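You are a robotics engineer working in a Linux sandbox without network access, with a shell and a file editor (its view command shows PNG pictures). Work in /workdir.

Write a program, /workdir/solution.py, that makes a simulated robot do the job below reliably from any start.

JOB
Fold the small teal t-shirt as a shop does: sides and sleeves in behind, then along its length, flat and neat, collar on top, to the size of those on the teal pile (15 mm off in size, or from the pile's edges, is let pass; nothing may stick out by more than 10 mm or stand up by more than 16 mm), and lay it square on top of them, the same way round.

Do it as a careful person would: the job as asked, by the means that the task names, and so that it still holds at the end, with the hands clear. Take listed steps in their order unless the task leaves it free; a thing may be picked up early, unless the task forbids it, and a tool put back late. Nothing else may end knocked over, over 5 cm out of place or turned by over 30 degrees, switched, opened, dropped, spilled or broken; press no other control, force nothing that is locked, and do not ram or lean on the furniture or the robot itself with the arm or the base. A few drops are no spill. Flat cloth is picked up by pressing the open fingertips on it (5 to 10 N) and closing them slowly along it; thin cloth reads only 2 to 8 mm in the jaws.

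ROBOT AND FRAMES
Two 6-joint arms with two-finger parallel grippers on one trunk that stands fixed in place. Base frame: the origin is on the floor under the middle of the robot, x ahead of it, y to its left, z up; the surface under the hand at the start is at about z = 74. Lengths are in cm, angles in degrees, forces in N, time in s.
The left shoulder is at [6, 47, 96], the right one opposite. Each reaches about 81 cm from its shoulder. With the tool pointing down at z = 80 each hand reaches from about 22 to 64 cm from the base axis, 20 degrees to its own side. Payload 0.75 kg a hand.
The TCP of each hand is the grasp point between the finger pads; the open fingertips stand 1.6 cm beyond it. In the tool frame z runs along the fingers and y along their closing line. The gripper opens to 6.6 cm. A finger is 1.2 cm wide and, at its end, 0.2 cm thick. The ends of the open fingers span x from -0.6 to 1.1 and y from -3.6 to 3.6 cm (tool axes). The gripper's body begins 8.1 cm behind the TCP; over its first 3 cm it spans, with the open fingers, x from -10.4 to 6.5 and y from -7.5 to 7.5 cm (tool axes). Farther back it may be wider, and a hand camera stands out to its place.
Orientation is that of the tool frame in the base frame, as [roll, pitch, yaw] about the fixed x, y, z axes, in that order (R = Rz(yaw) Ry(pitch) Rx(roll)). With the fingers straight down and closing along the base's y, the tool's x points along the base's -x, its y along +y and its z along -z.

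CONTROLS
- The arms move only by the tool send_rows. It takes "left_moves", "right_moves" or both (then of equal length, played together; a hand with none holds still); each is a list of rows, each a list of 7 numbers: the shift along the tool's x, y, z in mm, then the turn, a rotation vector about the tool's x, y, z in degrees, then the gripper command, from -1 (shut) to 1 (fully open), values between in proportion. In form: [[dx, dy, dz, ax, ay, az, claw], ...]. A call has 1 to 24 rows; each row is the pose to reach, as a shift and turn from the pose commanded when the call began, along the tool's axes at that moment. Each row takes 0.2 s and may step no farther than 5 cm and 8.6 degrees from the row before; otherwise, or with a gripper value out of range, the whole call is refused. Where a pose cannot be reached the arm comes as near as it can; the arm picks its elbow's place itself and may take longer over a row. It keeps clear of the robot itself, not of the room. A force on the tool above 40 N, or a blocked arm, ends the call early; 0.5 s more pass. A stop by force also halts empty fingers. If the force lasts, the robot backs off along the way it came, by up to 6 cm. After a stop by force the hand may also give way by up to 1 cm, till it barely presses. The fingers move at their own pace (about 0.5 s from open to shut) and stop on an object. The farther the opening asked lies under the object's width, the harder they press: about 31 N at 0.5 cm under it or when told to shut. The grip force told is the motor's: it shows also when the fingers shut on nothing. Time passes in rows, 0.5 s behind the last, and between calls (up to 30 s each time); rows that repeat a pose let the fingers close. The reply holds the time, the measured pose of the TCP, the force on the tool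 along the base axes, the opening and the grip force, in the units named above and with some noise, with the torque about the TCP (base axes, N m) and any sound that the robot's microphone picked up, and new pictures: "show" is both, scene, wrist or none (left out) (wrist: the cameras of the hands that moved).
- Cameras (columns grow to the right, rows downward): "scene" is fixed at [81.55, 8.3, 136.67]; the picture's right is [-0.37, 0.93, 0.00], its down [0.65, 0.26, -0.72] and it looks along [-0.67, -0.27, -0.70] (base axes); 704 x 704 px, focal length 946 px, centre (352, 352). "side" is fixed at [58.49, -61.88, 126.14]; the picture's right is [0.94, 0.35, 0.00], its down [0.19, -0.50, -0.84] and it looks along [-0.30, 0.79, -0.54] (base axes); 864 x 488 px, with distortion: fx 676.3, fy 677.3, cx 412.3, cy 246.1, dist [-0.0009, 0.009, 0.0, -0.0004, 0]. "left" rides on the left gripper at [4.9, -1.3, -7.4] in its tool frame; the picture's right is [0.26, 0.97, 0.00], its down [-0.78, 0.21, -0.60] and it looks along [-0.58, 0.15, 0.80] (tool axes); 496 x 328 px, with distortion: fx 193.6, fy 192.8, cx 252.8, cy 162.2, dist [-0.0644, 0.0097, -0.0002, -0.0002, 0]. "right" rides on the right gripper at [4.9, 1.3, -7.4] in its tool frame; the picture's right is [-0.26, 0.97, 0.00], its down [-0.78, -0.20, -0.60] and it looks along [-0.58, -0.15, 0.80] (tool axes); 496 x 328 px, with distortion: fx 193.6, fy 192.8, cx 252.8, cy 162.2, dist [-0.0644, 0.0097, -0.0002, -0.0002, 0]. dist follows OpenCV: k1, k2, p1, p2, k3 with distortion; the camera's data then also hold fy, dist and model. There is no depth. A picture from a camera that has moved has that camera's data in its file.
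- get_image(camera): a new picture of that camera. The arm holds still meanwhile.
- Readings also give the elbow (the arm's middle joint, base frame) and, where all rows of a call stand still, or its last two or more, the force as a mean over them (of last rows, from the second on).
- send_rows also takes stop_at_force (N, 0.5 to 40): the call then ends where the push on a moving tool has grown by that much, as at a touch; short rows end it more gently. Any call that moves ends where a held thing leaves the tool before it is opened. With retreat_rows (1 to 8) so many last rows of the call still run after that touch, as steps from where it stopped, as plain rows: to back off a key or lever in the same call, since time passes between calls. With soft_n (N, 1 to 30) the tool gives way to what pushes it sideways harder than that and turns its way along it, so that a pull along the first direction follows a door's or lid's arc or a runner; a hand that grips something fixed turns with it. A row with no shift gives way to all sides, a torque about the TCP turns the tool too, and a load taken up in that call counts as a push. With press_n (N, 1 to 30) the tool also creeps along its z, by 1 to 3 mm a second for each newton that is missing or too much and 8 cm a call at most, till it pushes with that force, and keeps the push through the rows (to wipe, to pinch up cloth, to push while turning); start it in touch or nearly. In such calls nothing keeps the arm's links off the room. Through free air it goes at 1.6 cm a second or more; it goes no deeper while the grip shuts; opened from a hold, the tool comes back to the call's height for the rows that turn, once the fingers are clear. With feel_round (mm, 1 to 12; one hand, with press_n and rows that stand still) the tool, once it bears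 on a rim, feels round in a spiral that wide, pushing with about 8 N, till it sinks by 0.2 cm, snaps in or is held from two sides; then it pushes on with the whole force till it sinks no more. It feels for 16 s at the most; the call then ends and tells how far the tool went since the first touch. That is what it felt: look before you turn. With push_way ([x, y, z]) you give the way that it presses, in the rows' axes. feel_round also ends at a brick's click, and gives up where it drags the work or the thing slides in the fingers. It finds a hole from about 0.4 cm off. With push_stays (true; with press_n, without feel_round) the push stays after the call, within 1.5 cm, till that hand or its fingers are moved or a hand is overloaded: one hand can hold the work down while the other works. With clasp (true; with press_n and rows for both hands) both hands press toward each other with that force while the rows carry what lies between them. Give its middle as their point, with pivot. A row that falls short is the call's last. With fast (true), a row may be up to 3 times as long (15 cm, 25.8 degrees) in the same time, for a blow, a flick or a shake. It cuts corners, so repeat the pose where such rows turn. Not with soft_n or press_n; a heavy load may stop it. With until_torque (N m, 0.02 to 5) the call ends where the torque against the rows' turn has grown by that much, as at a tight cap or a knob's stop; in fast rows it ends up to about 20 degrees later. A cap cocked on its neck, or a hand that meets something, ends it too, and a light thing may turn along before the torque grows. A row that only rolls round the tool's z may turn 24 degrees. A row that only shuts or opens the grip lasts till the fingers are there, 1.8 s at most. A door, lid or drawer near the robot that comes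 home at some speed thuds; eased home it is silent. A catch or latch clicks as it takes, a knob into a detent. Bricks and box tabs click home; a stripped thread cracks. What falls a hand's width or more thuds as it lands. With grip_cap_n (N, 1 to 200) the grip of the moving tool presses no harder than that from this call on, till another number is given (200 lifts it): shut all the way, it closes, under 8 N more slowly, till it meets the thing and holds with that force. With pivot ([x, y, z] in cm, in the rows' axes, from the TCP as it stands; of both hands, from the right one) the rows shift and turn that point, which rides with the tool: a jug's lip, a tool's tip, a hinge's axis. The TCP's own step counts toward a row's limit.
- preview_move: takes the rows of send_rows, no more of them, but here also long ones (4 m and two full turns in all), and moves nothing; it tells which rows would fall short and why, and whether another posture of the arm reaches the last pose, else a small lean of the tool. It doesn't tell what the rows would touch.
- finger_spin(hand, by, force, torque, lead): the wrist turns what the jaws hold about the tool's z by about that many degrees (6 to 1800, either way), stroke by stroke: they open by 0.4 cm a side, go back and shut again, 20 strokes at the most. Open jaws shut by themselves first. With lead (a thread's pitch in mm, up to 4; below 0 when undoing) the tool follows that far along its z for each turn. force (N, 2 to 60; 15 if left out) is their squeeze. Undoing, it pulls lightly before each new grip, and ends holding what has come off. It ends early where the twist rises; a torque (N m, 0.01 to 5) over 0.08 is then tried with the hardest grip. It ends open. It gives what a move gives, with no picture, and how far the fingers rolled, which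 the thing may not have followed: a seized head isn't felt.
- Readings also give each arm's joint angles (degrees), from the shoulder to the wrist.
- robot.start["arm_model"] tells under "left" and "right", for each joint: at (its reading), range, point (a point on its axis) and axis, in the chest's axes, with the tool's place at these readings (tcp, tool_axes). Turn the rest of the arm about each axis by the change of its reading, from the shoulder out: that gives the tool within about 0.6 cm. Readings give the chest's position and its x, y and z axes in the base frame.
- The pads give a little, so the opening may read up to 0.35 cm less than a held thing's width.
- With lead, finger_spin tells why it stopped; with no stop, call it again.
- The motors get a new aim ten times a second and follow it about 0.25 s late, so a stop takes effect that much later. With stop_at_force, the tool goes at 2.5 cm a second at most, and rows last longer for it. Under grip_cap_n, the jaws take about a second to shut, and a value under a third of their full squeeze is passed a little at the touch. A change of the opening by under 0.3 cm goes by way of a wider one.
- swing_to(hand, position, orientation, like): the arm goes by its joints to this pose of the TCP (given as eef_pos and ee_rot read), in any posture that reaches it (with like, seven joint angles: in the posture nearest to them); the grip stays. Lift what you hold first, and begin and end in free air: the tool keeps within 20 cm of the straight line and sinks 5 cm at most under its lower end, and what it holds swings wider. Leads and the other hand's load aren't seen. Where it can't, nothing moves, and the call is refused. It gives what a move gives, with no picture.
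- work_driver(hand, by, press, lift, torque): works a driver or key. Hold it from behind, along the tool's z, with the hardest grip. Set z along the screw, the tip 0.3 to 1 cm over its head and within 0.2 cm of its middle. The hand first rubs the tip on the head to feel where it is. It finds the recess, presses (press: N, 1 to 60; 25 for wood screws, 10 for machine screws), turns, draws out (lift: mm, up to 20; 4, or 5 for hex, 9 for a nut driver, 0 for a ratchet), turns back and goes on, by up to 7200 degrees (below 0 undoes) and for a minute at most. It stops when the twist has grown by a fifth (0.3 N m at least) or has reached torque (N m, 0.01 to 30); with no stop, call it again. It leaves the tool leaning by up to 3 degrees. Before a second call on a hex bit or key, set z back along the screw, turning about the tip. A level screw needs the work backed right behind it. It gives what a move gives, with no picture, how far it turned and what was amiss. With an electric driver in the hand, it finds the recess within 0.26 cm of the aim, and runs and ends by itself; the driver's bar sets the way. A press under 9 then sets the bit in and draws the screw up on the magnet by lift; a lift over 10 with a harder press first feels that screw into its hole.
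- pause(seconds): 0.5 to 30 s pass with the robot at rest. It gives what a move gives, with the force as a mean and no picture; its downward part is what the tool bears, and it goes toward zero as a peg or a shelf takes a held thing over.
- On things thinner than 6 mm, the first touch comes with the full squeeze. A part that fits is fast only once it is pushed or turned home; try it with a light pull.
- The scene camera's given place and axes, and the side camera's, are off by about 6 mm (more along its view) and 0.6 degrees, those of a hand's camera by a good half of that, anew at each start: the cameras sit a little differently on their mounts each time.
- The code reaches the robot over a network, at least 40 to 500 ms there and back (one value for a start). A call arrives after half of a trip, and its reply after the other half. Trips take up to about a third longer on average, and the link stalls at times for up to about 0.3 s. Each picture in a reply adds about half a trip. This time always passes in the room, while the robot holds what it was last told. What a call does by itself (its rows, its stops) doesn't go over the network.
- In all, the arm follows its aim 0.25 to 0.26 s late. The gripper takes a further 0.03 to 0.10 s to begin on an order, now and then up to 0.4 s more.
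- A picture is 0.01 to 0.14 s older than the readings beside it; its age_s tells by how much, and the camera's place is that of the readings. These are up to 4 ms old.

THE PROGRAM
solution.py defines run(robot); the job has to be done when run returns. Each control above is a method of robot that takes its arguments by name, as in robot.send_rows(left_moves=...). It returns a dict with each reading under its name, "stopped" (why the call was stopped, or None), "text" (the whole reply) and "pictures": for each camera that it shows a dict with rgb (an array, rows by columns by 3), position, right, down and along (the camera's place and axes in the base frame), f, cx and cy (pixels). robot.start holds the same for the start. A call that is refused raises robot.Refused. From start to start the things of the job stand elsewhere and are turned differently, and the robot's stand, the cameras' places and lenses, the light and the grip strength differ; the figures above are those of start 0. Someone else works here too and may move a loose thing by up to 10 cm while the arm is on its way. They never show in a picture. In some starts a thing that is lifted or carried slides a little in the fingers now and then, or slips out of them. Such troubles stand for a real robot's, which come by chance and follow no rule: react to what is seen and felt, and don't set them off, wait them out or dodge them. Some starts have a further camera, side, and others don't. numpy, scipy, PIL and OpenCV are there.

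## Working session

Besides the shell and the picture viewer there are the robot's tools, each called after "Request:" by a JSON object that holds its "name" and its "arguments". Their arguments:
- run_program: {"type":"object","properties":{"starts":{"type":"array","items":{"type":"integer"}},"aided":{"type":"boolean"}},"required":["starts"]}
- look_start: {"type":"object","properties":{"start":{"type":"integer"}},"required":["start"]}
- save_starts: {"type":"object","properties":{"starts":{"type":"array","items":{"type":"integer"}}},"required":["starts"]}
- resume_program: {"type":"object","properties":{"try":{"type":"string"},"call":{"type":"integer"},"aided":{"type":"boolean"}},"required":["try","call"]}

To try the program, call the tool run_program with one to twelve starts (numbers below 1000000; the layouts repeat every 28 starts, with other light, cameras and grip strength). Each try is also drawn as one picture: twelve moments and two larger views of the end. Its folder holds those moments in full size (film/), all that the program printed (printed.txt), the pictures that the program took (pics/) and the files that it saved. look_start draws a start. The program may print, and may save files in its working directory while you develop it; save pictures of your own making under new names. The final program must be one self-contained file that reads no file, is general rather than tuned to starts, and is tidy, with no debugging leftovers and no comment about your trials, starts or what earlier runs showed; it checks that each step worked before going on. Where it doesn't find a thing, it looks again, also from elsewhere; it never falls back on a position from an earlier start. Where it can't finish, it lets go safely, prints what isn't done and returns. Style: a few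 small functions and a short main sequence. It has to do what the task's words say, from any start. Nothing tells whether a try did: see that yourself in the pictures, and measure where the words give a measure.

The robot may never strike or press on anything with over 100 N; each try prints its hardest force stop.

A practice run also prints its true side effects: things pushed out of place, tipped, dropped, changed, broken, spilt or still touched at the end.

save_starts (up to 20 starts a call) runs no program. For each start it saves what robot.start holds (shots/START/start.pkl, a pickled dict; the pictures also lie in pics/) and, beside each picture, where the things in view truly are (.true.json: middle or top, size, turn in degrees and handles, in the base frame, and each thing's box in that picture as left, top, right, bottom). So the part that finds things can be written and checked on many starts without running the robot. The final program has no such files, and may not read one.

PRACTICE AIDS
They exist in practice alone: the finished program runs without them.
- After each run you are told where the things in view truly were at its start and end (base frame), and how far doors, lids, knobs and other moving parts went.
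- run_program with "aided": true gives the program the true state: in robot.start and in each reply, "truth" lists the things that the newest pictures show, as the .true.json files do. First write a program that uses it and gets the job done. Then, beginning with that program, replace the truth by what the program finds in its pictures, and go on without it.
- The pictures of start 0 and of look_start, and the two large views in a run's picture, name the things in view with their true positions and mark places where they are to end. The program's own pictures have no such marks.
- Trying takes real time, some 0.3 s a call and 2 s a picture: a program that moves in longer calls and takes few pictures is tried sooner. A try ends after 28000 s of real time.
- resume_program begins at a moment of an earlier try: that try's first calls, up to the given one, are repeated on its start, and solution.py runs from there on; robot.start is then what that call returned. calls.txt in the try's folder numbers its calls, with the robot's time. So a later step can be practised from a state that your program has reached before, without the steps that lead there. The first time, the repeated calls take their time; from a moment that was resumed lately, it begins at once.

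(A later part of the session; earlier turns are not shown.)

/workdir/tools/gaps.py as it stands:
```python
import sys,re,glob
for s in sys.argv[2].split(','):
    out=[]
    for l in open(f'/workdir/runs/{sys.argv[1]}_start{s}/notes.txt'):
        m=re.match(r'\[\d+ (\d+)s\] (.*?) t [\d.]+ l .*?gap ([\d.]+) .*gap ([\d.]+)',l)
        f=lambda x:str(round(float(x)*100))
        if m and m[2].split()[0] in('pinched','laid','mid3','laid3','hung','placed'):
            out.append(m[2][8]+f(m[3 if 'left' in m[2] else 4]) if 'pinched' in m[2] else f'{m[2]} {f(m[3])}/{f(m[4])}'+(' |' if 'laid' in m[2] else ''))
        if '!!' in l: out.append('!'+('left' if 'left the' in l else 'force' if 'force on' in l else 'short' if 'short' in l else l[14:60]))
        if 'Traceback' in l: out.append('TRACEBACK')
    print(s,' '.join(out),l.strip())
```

```bash
cd /workdir && cat dev/core.py
```

```text
"""Fold the teal t-shirt as a shop does and lay it on the teal pile. Lengths are in cm, angles in degrees.

The shirt lies on its front. Its sides are folded in and its hem is laid on its collar; then it is lifted by
that fold and laid on the pile the other side up.
"""
import re
from contextlib import suppress

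import cv2
import numpy as np
from scipy.ndimage import map_coordinates

TABLE = 74.0
SIDE = {"left": 1, "right": -1}
UP = np.array([0.0, 0.0, 1.0])
TIP = np.array([0.25, 0.0, 1.6])  # middle of the fingertips in the tool frame
CAMERA = {"left": np.array([4.9, -1.3, -7.4]), "right": np.array([4.9, 1.3, -7.4])}  # in the tool frame
WRIST = np.array([0.0, 0.0, -20.0])  # where the wrist's axes meet, in the tool frame
ARM_LENGTH = 60.58  # from the shoulder to the wrist
OPEN = 6.6

# Half the outline of the flat shirt: (along it from the hem, to its left, height of the edge).
HALF_SHIRT = [(0, 15.15, 0.3), (23.25, 15.2, 0.15), (21.6, 18.95, 0.25), (29.8, 24.15, 0.25), (30.9, 23.15, 0.2),
              (33.95, 17.85, 0.15), (36.45, 12.75, 0.15), (39.07, 6.45, 0.1), (40.25, 5.05, 0.1), (39.1, 3.0, 0.15),
              (38.75, 0.8, 0.15)]
# The same for the top shirt of the pile, from its middle.
HALF_PILE = [(-9.5, 7, 5.35), (-8.5, 8, 5.35), (7, 8.65, 5.35), (8.2, 5.6, 5.35), (9.5, 4.5, 5.35), (8.6, 2.2, 5.35)]
PILE_HEIGHT = 6.1


class Trouble(Exception):
    """A step cannot be done."""


class Moved(Trouble):
    """The cloth no longer lies where it was seen."""


# ---------------------------------------------------------------- geometry

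def turn(vector):
    """Rotation matrix of a rotation vector in degrees."""
    return cv2.Rodrigues(np.radians(np.asarray(vector, float)))[0]


def turn_vector(matrix):
    return np.degrees(cv2.Rodrigues(matrix)[0].ravel())


def place(frame, points):
    """Base coordinates of points given in a frame (x, y, yaw) that lies on the table."""
    return np.asarray(points, float) @ turn(UP * frame[2]).T + [frame[0], frame[1], TABLE]


def pointing(yaw, ahead=0.0, aside=0.0):
    """Tool axes: fingers down and closing across the heading yaw, then leant to point ahead and to the left."""
    return turn(UP * yaw) @ turn([0, -ahead, 0]) @ turn([aside, 0, 0]) @ np.diag([-1.0, 1.0, -1.0])


def mirrored(half):
    half = np.array(half, float)
    return np.vstack([half, half[::-1] * [1, -1, 1]])


# ---------------------------------------------------------------- arms

class Arm:
    """Kinematics of one arm, with the errors of its readings and the lag of its soft joints."""
    JOINTS = [0, 1, 3, 4, 5, 6]
    # Expected size of the errors: joint zeros, arm's foot, camera's turn and shift on its mount, blur of edges.
    ERROR_SIZE = np.array([1.2, 0.3, 0.3, 3, 2, 3.5, 0.6, 0.6, 0.3, 0.3, 0.3, 0.3, 0.25, 0.25, 0.2, 0.5])

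    def __init__(self, name, start):
        model = start["arm_model"][name]
        self.name = name
        self.axes = np.array(model["axis"])[self.JOINTS]
        self.points = np.array(model["point"])[self.JOINTS] + start["chest position"]
        self.zero = np.array(model["at"])[self.JOINTS]
        self.limits = np.array(model["range"])[self.JOINTS]
        self.tool = turn(turn_vector(np.array(model["tool_axes"]).T @ pointing(0))) @ pointing(0)
        self.tcp = np.array(model["tcp"]) + start["chest position"]
        self.error = np.zeros(len(self.ERROR_SIZE))
        self.q = self.aim = self.zero
        self.gap = self.opening = start[name + "_finger_gap"]
        self.goal = self.tip()
        self.sunk = np.zeros(3)  # how far pressing has taken the commanded pose beyond the true one

    def forward(self, q):
        """TCP, tool axes and Jacobian at the joint angles q."""
        axes, points, rot, shift = [], [], np.eye(3), np.zeros(3)
        for axis, point, angle in zip(self.axes, self.points, q - self.zero):
            axes.append(rot @ axis)
            points.append(rot @ point + shift)
            rot = rot @ turn(axis * angle)
            shift = points[-1] - rot @ point
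        tcp = rot @ self.tcp + shift
        return tcp, rot @ self.tool, np.hstack([np.radians(np.cross(axes, tcp - points)), axes]).T

    def inverse(self, tcp, rot, q):
        for _ in range(20):
            at, axes, jac = self.forward(q)
            miss = np.r_[tcp - at, turn_vector(rot @ axes.T)]
            if np.abs(miss).max() < 0.005:
                break
            q = q + np.linalg.solve(jac.T @ jac + 1e-4 * np.eye(6), jac.T @ miss).clip(-15, 15)
        return q

    def true_pose(self, q, error):
        tcp, rot, _ = self.forward(q + error[:6])
        return tcp + error[6:9], rot

    def tip(self):
        """Where the fingertips truly are, and the tool's axes."""
        tcp, rot = self.true_pose(self.q, self.error)
        return tcp + rot @ TIP, rot

    def yaw_at(self, tip, rot):
        """Heading of the hand, counted so that the wrist never has to roll past its stop."""
        own = np.degrees(np.arctan2(*(tip - self.points[1])[1::-1]))
        return own + (np.degrees(np.arctan2(-rot[0, 1], rot[1, 1])) - own + 180) % 360 - 180

    def reaches(self, tip, rot):
        """Whether the elbow stays a little bent there, and the upper arm above its stop."""
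        wrist = tip + rot @ (WRIST - TIP) - self.error[6:9] - self.points[1]
        bend = np.degrees(np.arccos(min(1, np.linalg.norm(wrist) / ARM_LENGTH)))
        return bend > 13 and bend + np.degrees(np.arcsin(wrist[2] / np.linalg.norm(wrist))) > 10

    def lean_to_reach(self, tip, rot, level=False):
        """The tool axes, leant just as far as it takes to get there; if asked, so that the fingertips stay level."""
        axis = np.cross(rot[:, 2], tip - self.points[1])
        if level:
            axis = rot[:, 1] * (axis @ rot[:, 1])
        step = turn(0.25 * axis / np.linalg.norm(axis))
        for _ in range(240):
            if self.reaches(tip, rot):
                return rot
            rot = step @ rot
        raise Trouble(f"the {self.name} hand cannot reach {tip.round()}")

    def joints_for(self, tip, rot, near):
        zeros = self.error[:6]
        q = self.inverse(tip - rot @ TIP - self.error[6:9], rot, near + zeros) - zeros
        if np.any(q < self.limits[:, 0]) or np.any(q > self.limits[:, 1]):
            raise Trouble(f"the {self.name} arm has no posture for {tip.round()}")
        return q

    def lever(self, q):
        return np.linalg.norm((self.forward(q)[0] - self.points[1])[:2])

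    def lag_range(self, q):
        """How far weight and friction leave each joint off its aim, after moving forward and backward."""
        lever = self.lever(q)
        return (np.array([-0.06, 0.004 * lever, 0.1, -0.15, -0.2, -0.2]),
                np.array([0.06, 0.03 * lever, 0.85, 0.15, 0.2, 0.2]))

    def aims_for(self, path):
        """Joint aims that make the fingertips follow the path in spite of the lag."""
        q, lag, aims = self.q, self.q - self.aim, []
        for tip, rot, _ in path:
            before, q = q, self.joints_for(tip, rot, q)
            lag = np.clip(lag - 4 * (q - before), *self.lag_range(q))
            aims.append(q - lag)
        return aims

    def rows_for(self, aims, openings):
        origin, axes, _ = self.forward(self.aim)
        origin, self.sunk = origin + self.sunk, np.zeros(3)
        poses = [self.forward(q)[:2] for q in aims]
        return [np.r_[10 * axes.T @ (tcp - origin), turn_vector(axes.T @ rot), min(1, 2 * opening / OPEN - 1)].tolist()
                for (tcp, rot), opening in zip(poses, openings)]

    def read(self, reply):
        roll, pitch, yaw = reply[self.name + "_ee_rot"]
        rot = turn(UP * yaw) @ turn([0, pitch, 0]) @ turn([roll, 0, 0])
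        rounded = np.array(reply[self.name + "_joint angles"])[self.JOINTS]
        self.q = (rounded + self.inverse(np.array(reply[self.name + "_eef_pos"]), rot, rounded)) / 2
        self.aim = self.q - np.clip(self.q - self.aim, *self.lag_range(self.q))
        self.gap = reply[self.name + "_finger_gap"]


class Hands:
    """Moves the fingertips of both arms. A stop is (place of the fingertips, tool axes, opening)."""

    def __init__(self, robot):
        self.robot = robot
        self.arms = {name: Arm(name, robot.start) for name in SIDE}

    def __getitem__(self, name):
        return self.arms[name]

    def send(self, rows, **options):
        try:
            reply = self.robot.send_rows(**{name + "_moves": r for name, r in rows.items()}, **options)
        except self.robot.Refused as refusal:
            reply = {**self.robot.pause(seconds=0.5), "stopped": str(refusal)}
        for name, arm in self.arms.items():
            arm.read(reply)
            if reply["stopped"]:
                arm.sunk = np.zeros(3)
            elif name in rows and "press_n" in options:
                push = arm.tip()[1] @ options.get("push_way", UP) * options["press_n"]
                arm.sunk = push * (arm.lever(arm.q) / 100) ** 2
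        return reply

    def leg(self, ends, step):
        """Equally many poses for each hand on the straight way between its two stops."""
        changes = {}
        for name, (a, b) in ends.items():
            spin = UP * (self[name].yaw_at(*b[:2]) - self[name].yaw_at(*a[:2]))
            changes[name] = b[0] - a[0], spin, turn_vector(a[1].T @ turn(-spin) @ b[1])
        count = int((np.linalg.norm(list(changes.values()), axis=2) / [step, 6, 6]).max()) + 1
        poses = {name: [] for name in ends}
        for name, (a, b) in ends.items():
            shift, spin, tilt = changes[name]
            for t in np.arange(1, count + 1) / count:
                tip, rot = a[0] + t * shift, turn(t * spin) @ a[1] @ turn(t * tilt)
                poses[name].append((tip, self[name].lean_to_reach(tip, rot), b[2]))
        return poses

    def move(self, stops, speed=18.0, **options):
        """Take each named hand through its list of stops, in step with the other; gives the reason for a halt."""
        paths = {name: [] for name in stops}
        last = {name: (self[name].tip()[0], self[name].goal[1]) for name in stops}
        for together in zip(*stops.values()):
            ahead = dict(zip(stops, together))
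            for name, poses in self.leg({name: (last[name], ahead[name]) for name in stops}, 0.2 * speed).items():
                paths[name] += poses
            last = ahead
        aims = {name: np.array([self[name].aim] + self[name].aims_for(paths[name])) for name in stops}
        times = self.row_times(aims)
        if any(self[name].sunk.any() for name in stops):
            times = np.r_[1e-6, times]
        for chunk in np.array_split(times, (len(times) + 23) // 24):
            rows = {}
            for name in stops:
                arm = self[name]
                arm.sunk *= "press_n" not in options
                part = np.array([np.interp(chunk, np.arange(len(joint)), joint) for joint in aims[name].T]).T
                openings = [paths[name][int(np.ceil(t)) - 1][2] for t in chunk]
                rows[name] = arm.rows_for(part, openings)
                arm.aim, arm.opening, arm.goal = part[-1], openings[-1], last[name][:2]
            reply = self.send(rows, **options)
            if reply["stopped"] or re.search(r"short by ([2-9]|\d\d)", reply["text"]):
                for name in stops:
                    self[name].goal = self[name].tip()
                return reply["stopped"] or "a pose was out of reach"
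        return None

    def go(self, stops, speed=18.0):
        """A move that has to get to its end; after a halt the hands try once more."""
        halted = self.move(stops, speed) and self.move({name: way[-1:] for name, way in stops.items()}, 6)
        if halted:
            raise Trouble(f"the hands were halted ({halted})")

    def row_times(self, aims):
        """Where along the lists of aims the rows lie; a step that is too long for one row gets several."""
        sizes = []
        for name, joints in aims.items():
            tcps, rots, _ = zip(*[self[name].forward(q) for q in joints])
            sizes += [np.linalg.norm(np.diff(tcps, axis=0), axis=1) / 4.8, np.abs(np.diff(joints[:, 3])) / 12,
                      [np.linalg.norm(turn_vector(a.T @ b)) / 8.2 for a, b in zip(rots, rots[1:])]]
        counts = np.max(sizes, axis=0).astype(int) + 1
        return np.concatenate([i + np.arange(1, count + 1) / count for i, count in enumerate(counts)])

    def press(self, name, force, openings, shift=(0, 0, 0)):
        """Press straight down while the fingers go through the openings and the hand shifts."""
        rot = self[name].tip()[1]
        rows = [[*(10 * (i + 1) / len(openings) * rot.T @ shift).tolist(), 0, 0, 0, min(1, 2 * opening / OPEN - 1)]
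                for i, opening in enumerate(openings)]
        self[name].opening = openings[-1]
        return self.send({name: rows}, press_n=force, push_way=(-UP @ rot).tolist())["stopped"]

    def look(self, name):
        return View(self[name], self.robot.get_image(camera=name)["pictures"][name])


# ---------------------------------------------------------------- seeing

class View:
    """One picture of a hand camera."""

    def __init__(self, arm, picture):
        self.arm, self.q, self.picture = arm, arm.q, picture
        tcp, rot, _ = arm.forward(arm.q)
        self.mount = rot.T @ (picture["position"] - tcp)
        self.axes = rot.T @ np.array([picture["right"], picture["down"], picture["along"]]).T
        rgb = cv2.GaussianBlur(picture["rgb"].astype(np.float32), (0, 0), 0.8)
        rgb[self.fingers(arm.gap)] = np.nan
        self.red = rgb[..., 0]
        self.teal = (rgb[..., 1:].mean(-1) - self.red) / (rgb.sum(-1) + 25)

    def fingers(self, gap):
        """Mask of the hand's own fingers."""
        mask = np.zeros(self.picture["rgb"].shape[:2], np.uint8)
        corners = np.array([(0.25 + way * half, gap / 2 + out, z) for way in (-1, 1)
                            for half, thick, z in ((1.1, 0.8, 1.9), (2.7, 2.9, -3.6), (2.7, 2.9, -7))
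                            for out in (-0.5, thick)])
        for way in (-1, 1):
            pixels = self.lens((corners * [1, way, 1] - self.mount) @ self.axes)
            cv2.fillConvexPoly(mask, cv2.convexHull(pixels.clip(-3000, 3000).astype(np.int32)), 1)
        return mask > 0

    def lens(self, seen):
        pic = self.picture
        xy = seen[..., :2] / np.maximum(seen[..., 2:], 0.05)
        r2 = np.minimum((xy ** 2).sum(-1, keepdims=True), 4)
        k1, k2, p1, p2, k3 = pic.get("dist", np.zeros(5))
        xy = xy * (1 + r2 * (k1 + r2 * (k2 + r2 * k3)) + 2 * (xy @ [p2, p1])[..., None]) + r2 * [p2, p1]
        return xy * [pic["f"], pic.get("fy", pic["f"])] + [pic["cx"], pic["cy"]]

    def camera(self, error=None):
        error = self.arm.error if error is None else error
        tcp, rot = self.arm.true_pose(self.q, error)
        return tcp + rot @ (self.mount + error[12:15]), rot @ turn(error[9:12]) @ self.axes

    def pixels(self, points, error=None):
        position, axes = self.camera(error)
        return self.lens((points - position) @ axes)

    def sample(self, pixels):
        """Tealness and red level at these pixels; NaN where the picture does not show them."""
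        return [map_coordinates(layer, [pixels[..., 1], pixels[..., 0]], order=1, cval=np.nan)
                for layer in (self.teal, self.red)]

    def cloth(self, points):
        """1 where cloth shows at these points, -1 where something light does, 0 where it is unknown."""
        teal, red = self.sample(self.pixels(points))
        return 1.0 * (teal > 0.09) - ((teal < 0.05) & (red > 70))

    def edges(self, points, normals, reach):
        """Seek a step from cloth to table within reach pixels of the points: which have one, its pixel, its normal."""
        start = self.pixels(points)
        across = (self.pixels(points + 0.1 * np.cross(normals, UP)) - start) @ [[0, -1], [1, 0]]
        across /= np.linalg.norm(across, axis=1, keepdims=True) + 1e-9
        steps = np.arange(-reach - 4, reach + 4.1, 0.5)
        teal, red = self.sample(start[:, None] + across[:, None] * steps[:, None])
        is_edge = (teal[:, :-16] > 0.09) & (teal[:, 16:] < 0.05) & (red[:, 16:] > np.maximum(60, 1.3 * red[:, :-16]))
        slope = np.nan_to_num(red[:, 9:-7] - red[:, 7:-9])
        best = (slope * is_edge)[:, 1:-1].argmax(1) + 1
        each = np.arange(len(points))
        before, peak, after = (slope[each, best + i] for i in (-1, 0, 1))
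        found = is_edge[each, best] & (peak > 4) & (peak >= np.maximum(before, after))
        offset = steps[8 + best] + 0.25 * (after - before) / np.maximum(2 * peak - before - after, 1e-3)
        return found, (start + across * offset[:, None])[found], across[found]


def along_outline(corners, counts):
    """Points on the sides of a clockwise polygon, so many on each, and their outward normals."""
    sides = np.roll(corners, -1, 0) - corners
    normals = np.cross(UP, sides) / np.linalg.norm(sides[:, :2], axis=1, keepdims=True)
    which = np.repeat(np.arange(len(corners)), counts)
    share = np.concatenate([(np.arange(n) + 1) / (n + 1) for n in counts])
    return corners[which] + share[:, None] * sides[which], normals[which]


def point_counts(corners):
    return (np.linalg.norm(np.roll(corners, -1, 0) - corners, axis=1) / 0.6).astype(int)


def refine(misses, guess, prior, spread, scale):
    """A few robust Gauss-Newton steps on misses(x); prior and spread hold what the data leave open."""
    for _ in range(3):
        miss = misses(guess)
        jac = np.array([misses(guess + 0.01 * step) - miss for step in np.eye(len(guess))]).T / 0.01
        weighted = jac.T / (scale ** 2 + miss ** 2) / 4
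        guess = guess - np.linalg.solve(weighted @ jac + np.diag(spread ** -2.0),
                                        weighted @ miss + (guess - prior) / spread ** 2)
    return guess


def edge_misses(view, points, edges, error):
    found, pixels, across = edges
    return ((view.pixels(points[found], error) - pixels) * across).sum(1) + error[15]


def search(views, shape, guess, reach, turns):
    """Shift and turn the polygon shape(guess) to where it best covers the cloth in the views, with table round it."""
    corners = shape(np.r_[0, 0, 0, guess[3:]]) - UP * TABLE
    middle = (corners.max(0) + corners.min(0)) / 2
    steps = np.arange(-reach - 32.0, reach + 33)
    grid = place(guess, middle) + np.stack(np.meshgrid(steps, steps, [0], indexing="ij"), -1)[:, :, 0]
    seen = np.clip(sum(view.cloth(grid) for view in views), -1, 1).astype(np.float32)
    best = (-np.inf, None)
    for yaw in guess[2] + np.array(turns):
        inside = np.zeros((65, 65), np.float32)
        cv2.fillPoly(inside, [np.round(place((32, 32, yaw), corners - middle)[:, 1::-1]).astype(np.int32)], 1)
        rim = cv2.dilate(inside, np.ones((7, 7))) - inside
        fit = cv2.matchTemplate(seen, inside / inside.sum() - rim / rim.sum(), cv2.TM_CCORR)
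        i, j = np.unravel_index(fit.argmax(), fit.shape)
        if fit[i, j] > best[0]:
            best = fit[i, j], np.r_[place((*grid[i + 32, j + 32, :2], yaw), -middle)[:2], yaw, guess[3:]]
    return best[1]


def fit_outline(views, shape, guess, spread, reaches=(24, 16, 8, 3)):
    """Fit the numbers x of the polygon shape(x) to the cloth's edges; also gives the share of it that fits."""
    x, counts = np.array(guess, float), point_counts(shape(guess))
    for reach in reaches:
        edges = [view.edges(*along_outline(shape(x), counts), reach) for view in views]

        def misses(trial):
            points = along_outline(shape(trial), counts)[0]
            return np.concatenate([edge_misses(v, points, e, v.arm.error) for v, e in zip(views, edges)])
        x = refine(misses, x, np.array(guess, float), np.array(spread, float), reach / 5)
    return x, np.any([found for found, _, _ in edges], axis=0).mean()


def calibrate(hands, views, frame):
    """Fit the errors of both arms together with the frame of the flat shirt; also gives each view's miss in pixels."""
    shirt = mirrored(HALF_SHIRT)
    points, normals = along_outline(shirt, point_counts(shirt))
    spread = np.r_[20, 20, 20, Arm.ERROR_SIZE, Arm.ERROR_SIZE]
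    prior = np.r_[frame, np.zeros(len(spread) - 3)]
    x = np.r_[frame, hands["left"].error, hands["right"].error]
    for reach in (30, 20, 10, 5, 3):
        edges = [view.edges(place(x, points), normals @ turn(UP * x[2]).T, reach) for view in views]

        def misses(trial):
            errors = dict(zip(SIDE, np.split(trial[3:], 2)))
            return [edge_misses(v, place(trial, points), e, errors[v.arm.name]) for v, e in zip(views, edges)]
        x = refine(lambda trial: np.concatenate(misses(trial)), x, prior, spread, reach / 5)
        hands["left"].error, hands["right"].error = np.split(x[3:], 2)
    return x[:3], [np.abs(m).mean() if len(m) > 30 else np.inf for m in misses(x)]
```

Request:
{"name": "run_program", "arguments": {"starts": [728,731,739,733,748,738,740,729,730,744,747,735], "aided": true}}

```text
start 728: the program ran to its end; ended at 505 s after 319 calls; force stops 0; side effects: tee pile was pushed out of place; picture: runs/027_start728/film.png
truly, at the start (base frame, cm): small teal t-shirt middle [49.9, -12.0, 74.2], its own corners (two of the hem, then the upper outer ends) [[29.9, -27.8, 74.2], [28.9, 2.4, 74.3], [59.2, 11.4, 74.3], [60.8, -34.6, 74.3]], the middle of its top edge [67.9, -11.4, 74.2], 100% lying open; folded teal t-shirt middle [43.7, -49.2, 79.1], turned -101.0 degrees; folded teal t-shirt middle [43.0, -49.2, 77.0], turned -100.0 degrees; folded teal t-shirt middle [43.5, -49.8, 75.0], turned -102.0 degrees
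truly, at the end (base frame, cm): small teal t-shirt middle [35.6, -12.9, 79.5], its own corners (two of the hem, then the upper outer ends) [[43.2, -9.0, 81.2], [46.8, -18.2, 81.8], [34.0, -9.0, 75.2], [37.4, -8.6, 80.4]], the middle of its top edge [37.3, -2.8, 74.2], 32% lying open; folded teal t-shirt middle [42.6, -17.0, 79.1], turned -79.0 degrees; folded teal t-shirt middle [41.6, -16.2, 77.0], turned -75.0 degrees; folded teal t-shirt middle [41.6, -16.3, 75.0], turned -75.0 degrees
Not done: laying the shirt on the pile, with the pile in its place; the shirt on the pile is not to be seen in its proper shape.

start 731: the program ran to its end; ended at 439 s after 290 calls; force stops 0; side effects: tee pile was pushed out of place; picture: runs/027_start731/film.png
truly, at the start (base frame, cm): small teal t-shirt middle [44.9, -2.0, 74.2], its own corners (two of the hem, then the upper outer ends) [[24.9, -17.8, 74.2], [23.9, 12.4, 74.3], [54.2, 21.4, 74.3], [55.8, -24.6, 74.3]], the middle of its top edge [62.9, -1.4, 74.2], 100% lying open; folded teal t-shirt middle [35.8, -37.5, 79.1], turned -80.0 degrees; folded teal t-shirt middle [35.2, -37.3, 77.0], turned -79.0 degrees; folded teal t-shirt middle [35.9, -37.7, 75.0], turned -81.0 degrees
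truly, at the end (base frame, cm): small teal t-shirt middle [56.3, 8.7, 75.3], its own corners (two of the hem, then the upper outer ends) [[48.8, 9.8, 74.4], [46.0, 7.8, 74.1], [53.9, 12.8, 75.7], [55.4, 6.3, 75.5]], the middle of its top edge [47.3, 9.1, 74.2], 25% lying open; folded teal t-shirt middle [35.2, -17.0, 79.1], turned -96.0 degrees; folded teal t-shirt middle [34.7, -16.9, 77.0], turned -94.0 degrees; folded teal t-shirt middle [35.1, -17.1, 75.0], turned -96.0 degrees
Not done: laying the shirt on the pile, with the pile in its place; the right hand gets no hold of the cloth.

start 739: the program ran to its end; ended at 575 s after 319 calls; force stops 0; side effects: tee pile was pushed out of place; picture: runs/027_start739/film.png
truly, at the start (base frame, cm): small teal t-shirt middle [40.7, 2.9, 74.2], its own corners (two of the hem, then the upper outer ends) [[20.6, -12.6, 74.2], [19.8, 17.5, 74.2], [50.2, 26.2, 74.3], [51.3, -19.9, 74.3]], the middle of its top edge [58.7, 3.4, 74.2], 100% lying open; folded teal t-shirt middle [29.6, -37.3, 79.1], turned -96.0 degrees; folded teal t-shirt middle [29.0, -37.3, 77.0], turned -94.0 degrees; folded teal t-shirt middle [29.6, -37.9, 75.0], turned -97.0 degrees
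truly, at the end (base frame, cm): small teal t-shirt middle [32.4, -11.6, 79.6], its own corners (two of the hem, then the upper outer ends) [[42.6, -13.2, 81.3], [40.9, -20.7, 81.1], [27.3, -5.8, 75.2], [35.7, -7.8, 80.1]], the middle of its top edge [37.4, -2.5, 74.2], 34% lying open; folded teal t-shirt middle [35.1, -17.1, 79.1], turned -96.0 degrees; folded teal t-shirt middle [34.5, -16.9, 77.0], turned -95.0 degrees; folded teal t-shirt middle [34.9, -17.1, 75.0], turned -96.0 degrees
Not done: laying the shirt on the pile, with the pile in its place; the shirt on the pile is not to be seen in its proper shape.

start 733: the program ran to its end; ended at 505 s after 303 calls; force stops 0; side effects: tee pile was pushed out of place; picture: runs/027_start733/film.png
truly, at the start (base frame, cm): small teal t-shirt middle [44.9, 3.0, 74.2], its own corners (two of the hem, then the upper outer ends) [[24.9, -12.8, 74.2], [23.9, 17.4, 74.3], [54.2, 26.4, 74.3], [55.8, -19.6, 74.3]], the middle of its top edge [62.9, 3.6, 74.2], 100% lying open; folded teal t-shirt middle [44.8, -35.6, 79.1], turned -100.0 degrees; folded teal t-shirt middle [44.1, -35.5, 77.0], turned -99.0 degrees; folded teal t-shirt middle [44.6, -36.1, 75.0], turned -101.0 degrees
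truly, at the end (base frame, cm): small teal t-shirt middle [35.5, -17.1, 77.6], its own corners (two of the hem, then the upper outer ends) [[43.8, -10.9, 81.5], [48.0, -25.3, 80.3], [31.4, -13.2, 74.1], [35.7, -13.9, 76.6]], the middle of its top edge [34.7, -6.8, 75.5], 37% lying open; folded teal t-shirt middle [46.8, -16.6, 79.1], turned -95.0 degrees; folded teal t-shirt middle [45.9, -17.2, 77.0], turned -93.0 degrees; folded teal t-shirt middle [46.3, -19.7, 75.0], turned -90.0 degrees

start 748: the program ran to its end; ended at 472 s after 313 calls; force stops 0; side effects: tee pile was pushed out of place; picture: runs/027_start748/film.png
truly, at the start (base frame, cm): small teal t-shirt middle [42.3, -2.2, 74.2], its own corners (two of the hem, then the upper outer ends) [[21.4, -16.7, 74.2], [22.2, 13.4, 74.3], [53.0, 20.5, 74.3], [51.8, -25.5, 74.3]], the middle of its top edge [60.3, -2.7, 74.2], 100% lying open; folded teal t-shirt middle [31.5, -41.1, 79.1], turned -97.0 degrees; folded teal t-shirt middle [30.9, -41.0, 77.0], turned -96.0 degrees; folded teal t-shirt middle [31.3, -41.6, 75.0], turned -99.0 degrees
truly, at the end (base frame, cm): small teal t-shirt middle [32.7, -11.5, 80.0], its own corners (two of the hem, then the upper outer ends) [[41.8, -13.0, 81.1], [35.6, -22.7, 81.3], [35.2, -3.8, 77.6], [26.4, -6.6, 78.7]], the middle of its top edge [32.6, -1.2, 74.2], 32% lying open; folded teal t-shirt middle [34.3, -16.9, 79.1], turned -95.0 degrees; folded teal t-shirt middle [33.7, -16.9, 77.0], turned -93.0 degrees; folded teal t-shirt middle [34.2, -16.9, 75.0], turned -95.0 degrees

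start 738: the program ran to its end; ended at 515 s after 328 calls; force stops 1, the hardest at 40 N; side effects: tee pile was pushed out of place; picture: runs/027_start738/film.png
truly, at the start (base frame, cm): small teal t-shirt middle [44.9, -2.0, 74.2], its own corners (two of the hem, then the upper outer ends) [[24.9, -17.8, 74.2], [23.9, 12.4, 74.3], [54.2, 21.4, 74.3], [55.8, -24.6, 74.3]], the middle of its top edge [62.9, -1.4, 74.2], 100% lying open; folded teal t-shirt middle [40.2, -38.5, 79.1], turned -114.0 degrees; folded teal t-shirt middle [39.3, -38.4, 77.0], turned -113.0 degrees; folded teal t-shirt middle [39.6, -39.1, 75.0], turned -115.0 degrees
truly, at the end (base frame, cm): small teal t-shirt middle [35.8, -14.2, 79.6], its own corners (two of the hem, then the upper outer ends) [[42.2, -10.1, 81.3], [46.6, -18.5, 81.0], [36.2, -9.7, 75.8], [36.5, -8.9, 80.5]], the middle of its top edge [35.5, -1.8, 75.2], 33% lying open; folded teal t-shirt middle [42.2, -18.4, 79.1], turned -79.0 degrees; folded teal t-shirt middle [40.1, -18.1, 77.0], turned -74.0 degrees; folded teal t-shirt middle [40.5, -17.9, 75.0], turned -73.0 degrees

start 740: the program ran to its end; ended at 602 s after 319 calls; force stops 1, the hardest at 40 N; side effects: tee pile was pushed out of place; picture: runs/027_start740/film.png
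truly, at the start (base frame, cm): small teal t-shirt middle [44.9, -2.0, 74.2], its own corners (two of the hem, then the upper outer ends) [[24.9, -17.8, 74.2], [23.9, 12.4, 74.3], [54.2, 21.4, 74.3], [55.8, -24.6, 74.3]], the middle of its top edge [62.9, -1.4, 74.2], 100% lying open; folded teal t-shirt middle [45.5, -37.9, 79.1], turned -71.0 degrees; folded teal t-shirt middle [44.9, -37.7, 77.0], turned -70.0 degrees; folded teal t-shirt middle [45.7, -38.0, 75.0], turned -72.0 degrees
truly, at the end (base frame, cm): small teal t-shirt middle [35.9, -12.7, 79.7], its own corners (two of the hem, then the upper outer ends) [[43.6, -10.6, 82.5], [42.6, -27.4, 78.1], [32.1, -8.9, 74.5], [37.3, -8.0, 78.8]], the middle of its top edge [40.3, -3.4, 74.2], 34% lying open; folded teal t-shirt middle [39.5, -17.2, 79.1], turned -80.0 degrees; folded teal t-shirt middle [37.7, -18.0, 77.0], turned -75.0 degrees; folded teal t-shirt middle [38.3, -17.7, 75.0], turned -75.0 degrees

start 729: the program ran to its end; ended at 501 s after 283 calls; force stops 0; side effects: tee pile was pushed out of place; picture: runs/027_start729/film.png
truly, at the start (base frame, cm): small teal t-shirt middle [42.5, -3.0, 74.2], its own corners (two of the hem, then the upper outer ends) [[22.7, -18.9, 74.2], [21.3, 11.2, 74.3], [51.6, 20.5, 74.3], [53.6, -25.5, 74.3]], the middle of its top edge [60.5, -2.2, 74.2], 100% lying open; folded teal t-shirt middle [34.5, -43.9, 79.1], turned -87.0 degrees; folded teal t-shirt middle [33.9, -43.7, 77.0], turned -86.0 degrees; folded teal t-shirt middle [34.6, -44.4, 75.0], turned -89.0 degrees
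truly, at the end (base frame, cm): small teal t-shirt middle [31.9, -11.8, 79.9], its own corners (two of the hem, then the upper outer ends) [[44.2, -13.9, 81.1], [42.2, -20.5, 81.0], [26.3, -7.2, 75.9], [33.7, -7.7, 80.6]], the middle of its top edge [35.4, -3.3, 74.2], 36% lying open; folded teal t-shirt middle [35.9, -16.8, 79.1], turned -98.0 degrees; folded teal t-shirt middle [35.3, -16.7, 77.0], turned -96.0 degrees; folded teal t-shirt middle [35.7, -16.9, 75.0], turned -97.0 degrees

start 730: the program ran to its end; ended at 520 s after 321 calls; force stops 0; side effects: tee pile was pushed out of place; picture: runs/027_start730/film.png
truly, at the start (base frame, cm): small teal t-shirt middle [44.9, -7.0, 74.2], its own corners (two of the hem, then the upper outer ends) [[24.9, -22.8, 74.2], [23.9, 7.4, 74.3], [54.2, 16.4, 74.3], [55.8, -29.6, 74.3]], the middle of its top edge [62.9, -6.4, 74.2], 100% lying open; folded teal t-shirt middle [33.1, -36.4, 79.1], turned -89.0 degrees; folded teal t-shirt middle [32.6, -36.3, 77.0], turned -88.0 degrees; folded teal t-shirt middle [33.2, -36.9, 75.0], turned -91.0 degrees
truly, at the end (base frame, cm): small teal t-shirt middle [31.2, -10.8, 79.5], its own corners (two of the hem, then the upper outer ends) [[41.0, -11.3, 81.3], [37.3, -24.0, 81.4], [26.6, -6.3, 74.7], [33.7, -7.1, 77.3]], the middle of its top edge [35.3, -1.0, 74.2], 35% lying open; folded teal t-shirt middle [34.4, -16.9, 79.1], turned -97.0 degrees; folded teal t-shirt middle [33.8, -16.7, 77.0], turned -95.0 degrees; folded teal t-shirt middle [34.2, -17.0, 75.0], turned -97.0 degrees

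start 744: the program ran to its end; ended at 517 s after 312 calls; force stops 0; side effects: tee pile was pushed out of place; tee pile was pushed out of place; picture: runs/027_start744/film.png
truly, at the start (base frame, cm): small teal t-shirt middle [39.3, 1.5, 74.2], its own corners (two of the hem, then the upper outer ends) [[19.3, -14.2, 74.2], [18.3, 15.9, 74.3], [48.7, 24.8, 74.3], [50.1, -21.2, 74.3]], the middle of its top edge [57.3, 2.1, 74.2], 100% lying open; folded teal t-shirt middle [43.1, -39.7, 79.1], turned -85.0 degrees; folded teal t-shirt middle [42.5, -39.4, 77.0], turned -84.0 degrees; folded teal t-shirt middle [43.2, -40.0, 75.0], turned -87.0 degrees
truly, at the end (base frame, cm): small teal t-shirt middle [33.7, -15.3, 78.7], its own corners (two of the hem, then the upper outer ends) [[41.5, -10.1, 81.8], [45.7, -27.8, 80.1], [30.3, -12.0, 74.1], [34.8, -11.8, 78.0]], the middle of its top edge [34.3, -4.4, 74.2], 34% lying open; folded teal t-shirt middle [36.2, -21.1, 77.0], turned -67.0 degrees; folded teal t-shirt middle [36.9, -20.3, 75.0], turned -68.0 degrees; folded teal t-shirt middle [45.9, -15.7, 79.0], turned -52.0 degrees

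start 747: the program ran to its end; ended at 587 s after 294 calls; force stops 0; side effects: tee pile was pushed out of place; picture: runs/027_start747/film.png
truly, at the start (base frame, cm): small teal t-shirt middle [39.9, -7.0, 74.2], its own corners (two of the hem, then the upper outer ends) [[19.9, -22.8, 74.2], [18.9, 7.4, 74.3], [49.2, 16.4, 74.3], [50.8, -29.6, 74.3]], the middle of its top edge [57.9, -6.4, 74.2], 100% lying open; folded teal t-shirt middle [30.1, -37.5, 79.1], turned -89.0 degrees; folded teal t-shirt middle [29.5, -37.4, 77.0], turned -88.0 degrees; folded teal t-shirt middle [30.2, -38.0, 75.0], turned -90.0 degrees
truly, at the end (base frame, cm): small teal t-shirt middle [57.2, 8.6, 75.2], its own corners (two of the hem, then the upper outer ends) [[47.4, 11.7, 74.6], [48.7, 4.2, 74.6], [54.3, 13.4, 75.0], [56.8, 4.8, 75.2]], the middle of its top edge [47.9, 7.6, 74.2], 26% lying open; folded teal t-shirt middle [34.4, -17.1, 79.1], turned -95.0 degrees; folded teal t-shirt middle [33.8, -17.0, 77.0], turned -94.0 degrees; folded teal t-shirt middle [34.3, -17.2, 75.0], turned -95.0 degrees
Not done: laying the shirt on the pile, with the pile in its place; the right hand gets no hold of the cloth.

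start 735: the program ran to its end; ended at 442 s after 278 calls; force stops 0; side effects: tee pile was pushed out of place; picture: runs/027_start735/film.png
truly, at the start (base frame, cm): small teal t-shirt middle [44.9, -7.0, 74.2], its own corners (two of the hem, then the upper outer ends) [[24.9, -22.8, 74.2], [23.9, 7.4, 74.3], [54.2, 16.4, 74.3], [55.8, -29.6, 74.3]], the middle of its top edge [62.9, -6.4, 74.2], 100% lying open; folded teal t-shirt middle [40.0, -40.5, 79.1], turned -106.0 degrees; folded teal t-shirt middle [39.2, -40.4, 77.0], turned -105.0 degrees; folded teal t-shirt middle [39.6, -41.1, 75.0], turned -108.0 degrees
truly, at the end (base frame, cm): small teal t-shirt middle [36.5, -22.2, 81.2], its own corners (two of the hem, then the upper outer ends) [[43.6, -10.9, 81.0], [44.8, -17.1, 81.8], [32.9, -17.7, 81.6], [38.7, -23.9, 82.1]], the middle of its top edge [40.1, -26.9, 83.3], 32% lying open; folded teal t-shirt middle [38.1, -16.9, 79.1], turned -69.0 degrees; folded teal t-shirt middle [37.5, -16.7, 77.0], turned -68.0 degrees; folded teal t-shirt middle [37.9, -16.7, 75.0], turned -69.0 degrees
```

```bash
cd /workdir && cp dev/old/final_025.py solution.py && python tools/gaps.py 027 728,731,739,733,748,738,740,729,730,744,747,735; NOFIT=1 python tools/show.py tmp/a.png 4 420 027 728,739,748,730,735 'fr:ready' 'lifted:left' 'hung:left' 'fr:ov stack'
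```

```text
728 r26 l17 laid 15/24 | l24 r22 laid 24/20 | l32 r31 laid3 31/31 | l49 l46 l36 r0 r49 r32 hung 36/32 placed 36/32 [319 3209s] end
731 r20 l0 l23 laid 23/20 | l23 r23 laid 23/23 | l26 r26 laid3 26/26 | l35 l32 l20 r35 r0 r0 r0 [290 2890s] end
739 r21 l19 laid 15/21 | l21 r23 laid 21/21 | l40 r32 laid3 38/27 | l40 l40 l21 r38 r32 r38 hung 17/38 placed 17/38 [319 3368s] end
733 r22 l22 laid 22/22 | l22 r26 laid 22/24 | l29 r42 laid3 29/29 | l42 l70 r2 r18 r22 hung 34/22 placed 34/22 [303 3185s] end
748 r25 l20 laid 18/24 | l24 r36 laid 24/22 | l41 r42 laid3 28/41 | l40 l48 l35 r38 r47 r17 hung 32/17 placed 34/17 [313 3189s] end
738 r43 l21 laid 21/20 | l23 r23 laid 24/23 | l38 r23 laid3 34/23 | l36 l40 !force l0 l29 r0 r40 r43 hung 26/42 placed 27/43 [328 3106s] end
740 r20 l20 laid 20/17 | l23 r23 laid 23/23 | l30 r20 !short laid3 30/20 | l47 !force l28 l38 r17 r45 r17 hung 38/15 placed 38/15 [319 3390s] end
729 r23 l20 laid 20/25 | l25 r20 laid 25/20 | l47 r40 laid3 28/28 | l50 r53 hung 47/50 placed 47/50 [283 2942s] end
730 r23 l20 laid 20/23 | l23 r23 laid 20/23 | l25 r23 laid3 20/20 | l40 l38 l40 r35 r25 r23 hung 38/23 placed 40/23 [321 3084s] end
744 r22 l22 laid 22/22 | l32 r22 laid 22/22 | l36 r25 laid3 36/25 | l43 l40 l40 r0 r36 r29 hung 36/25 placed 40/25 [312 3140s] end
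747 r34 l20 laid 18/23 | l22 r21 laid 22/21 | l36 r36 laid3 35/33 | l29 l23 l17 r36 r42 r0 r0 [294 3115s] end
735 r22 l20 laid 19/22 | l22 r23 laid 22/22 | l23 r35 laid3 22/36 | l50 r60 hung 48/48 placed 50/49 [278 2758s] end
```

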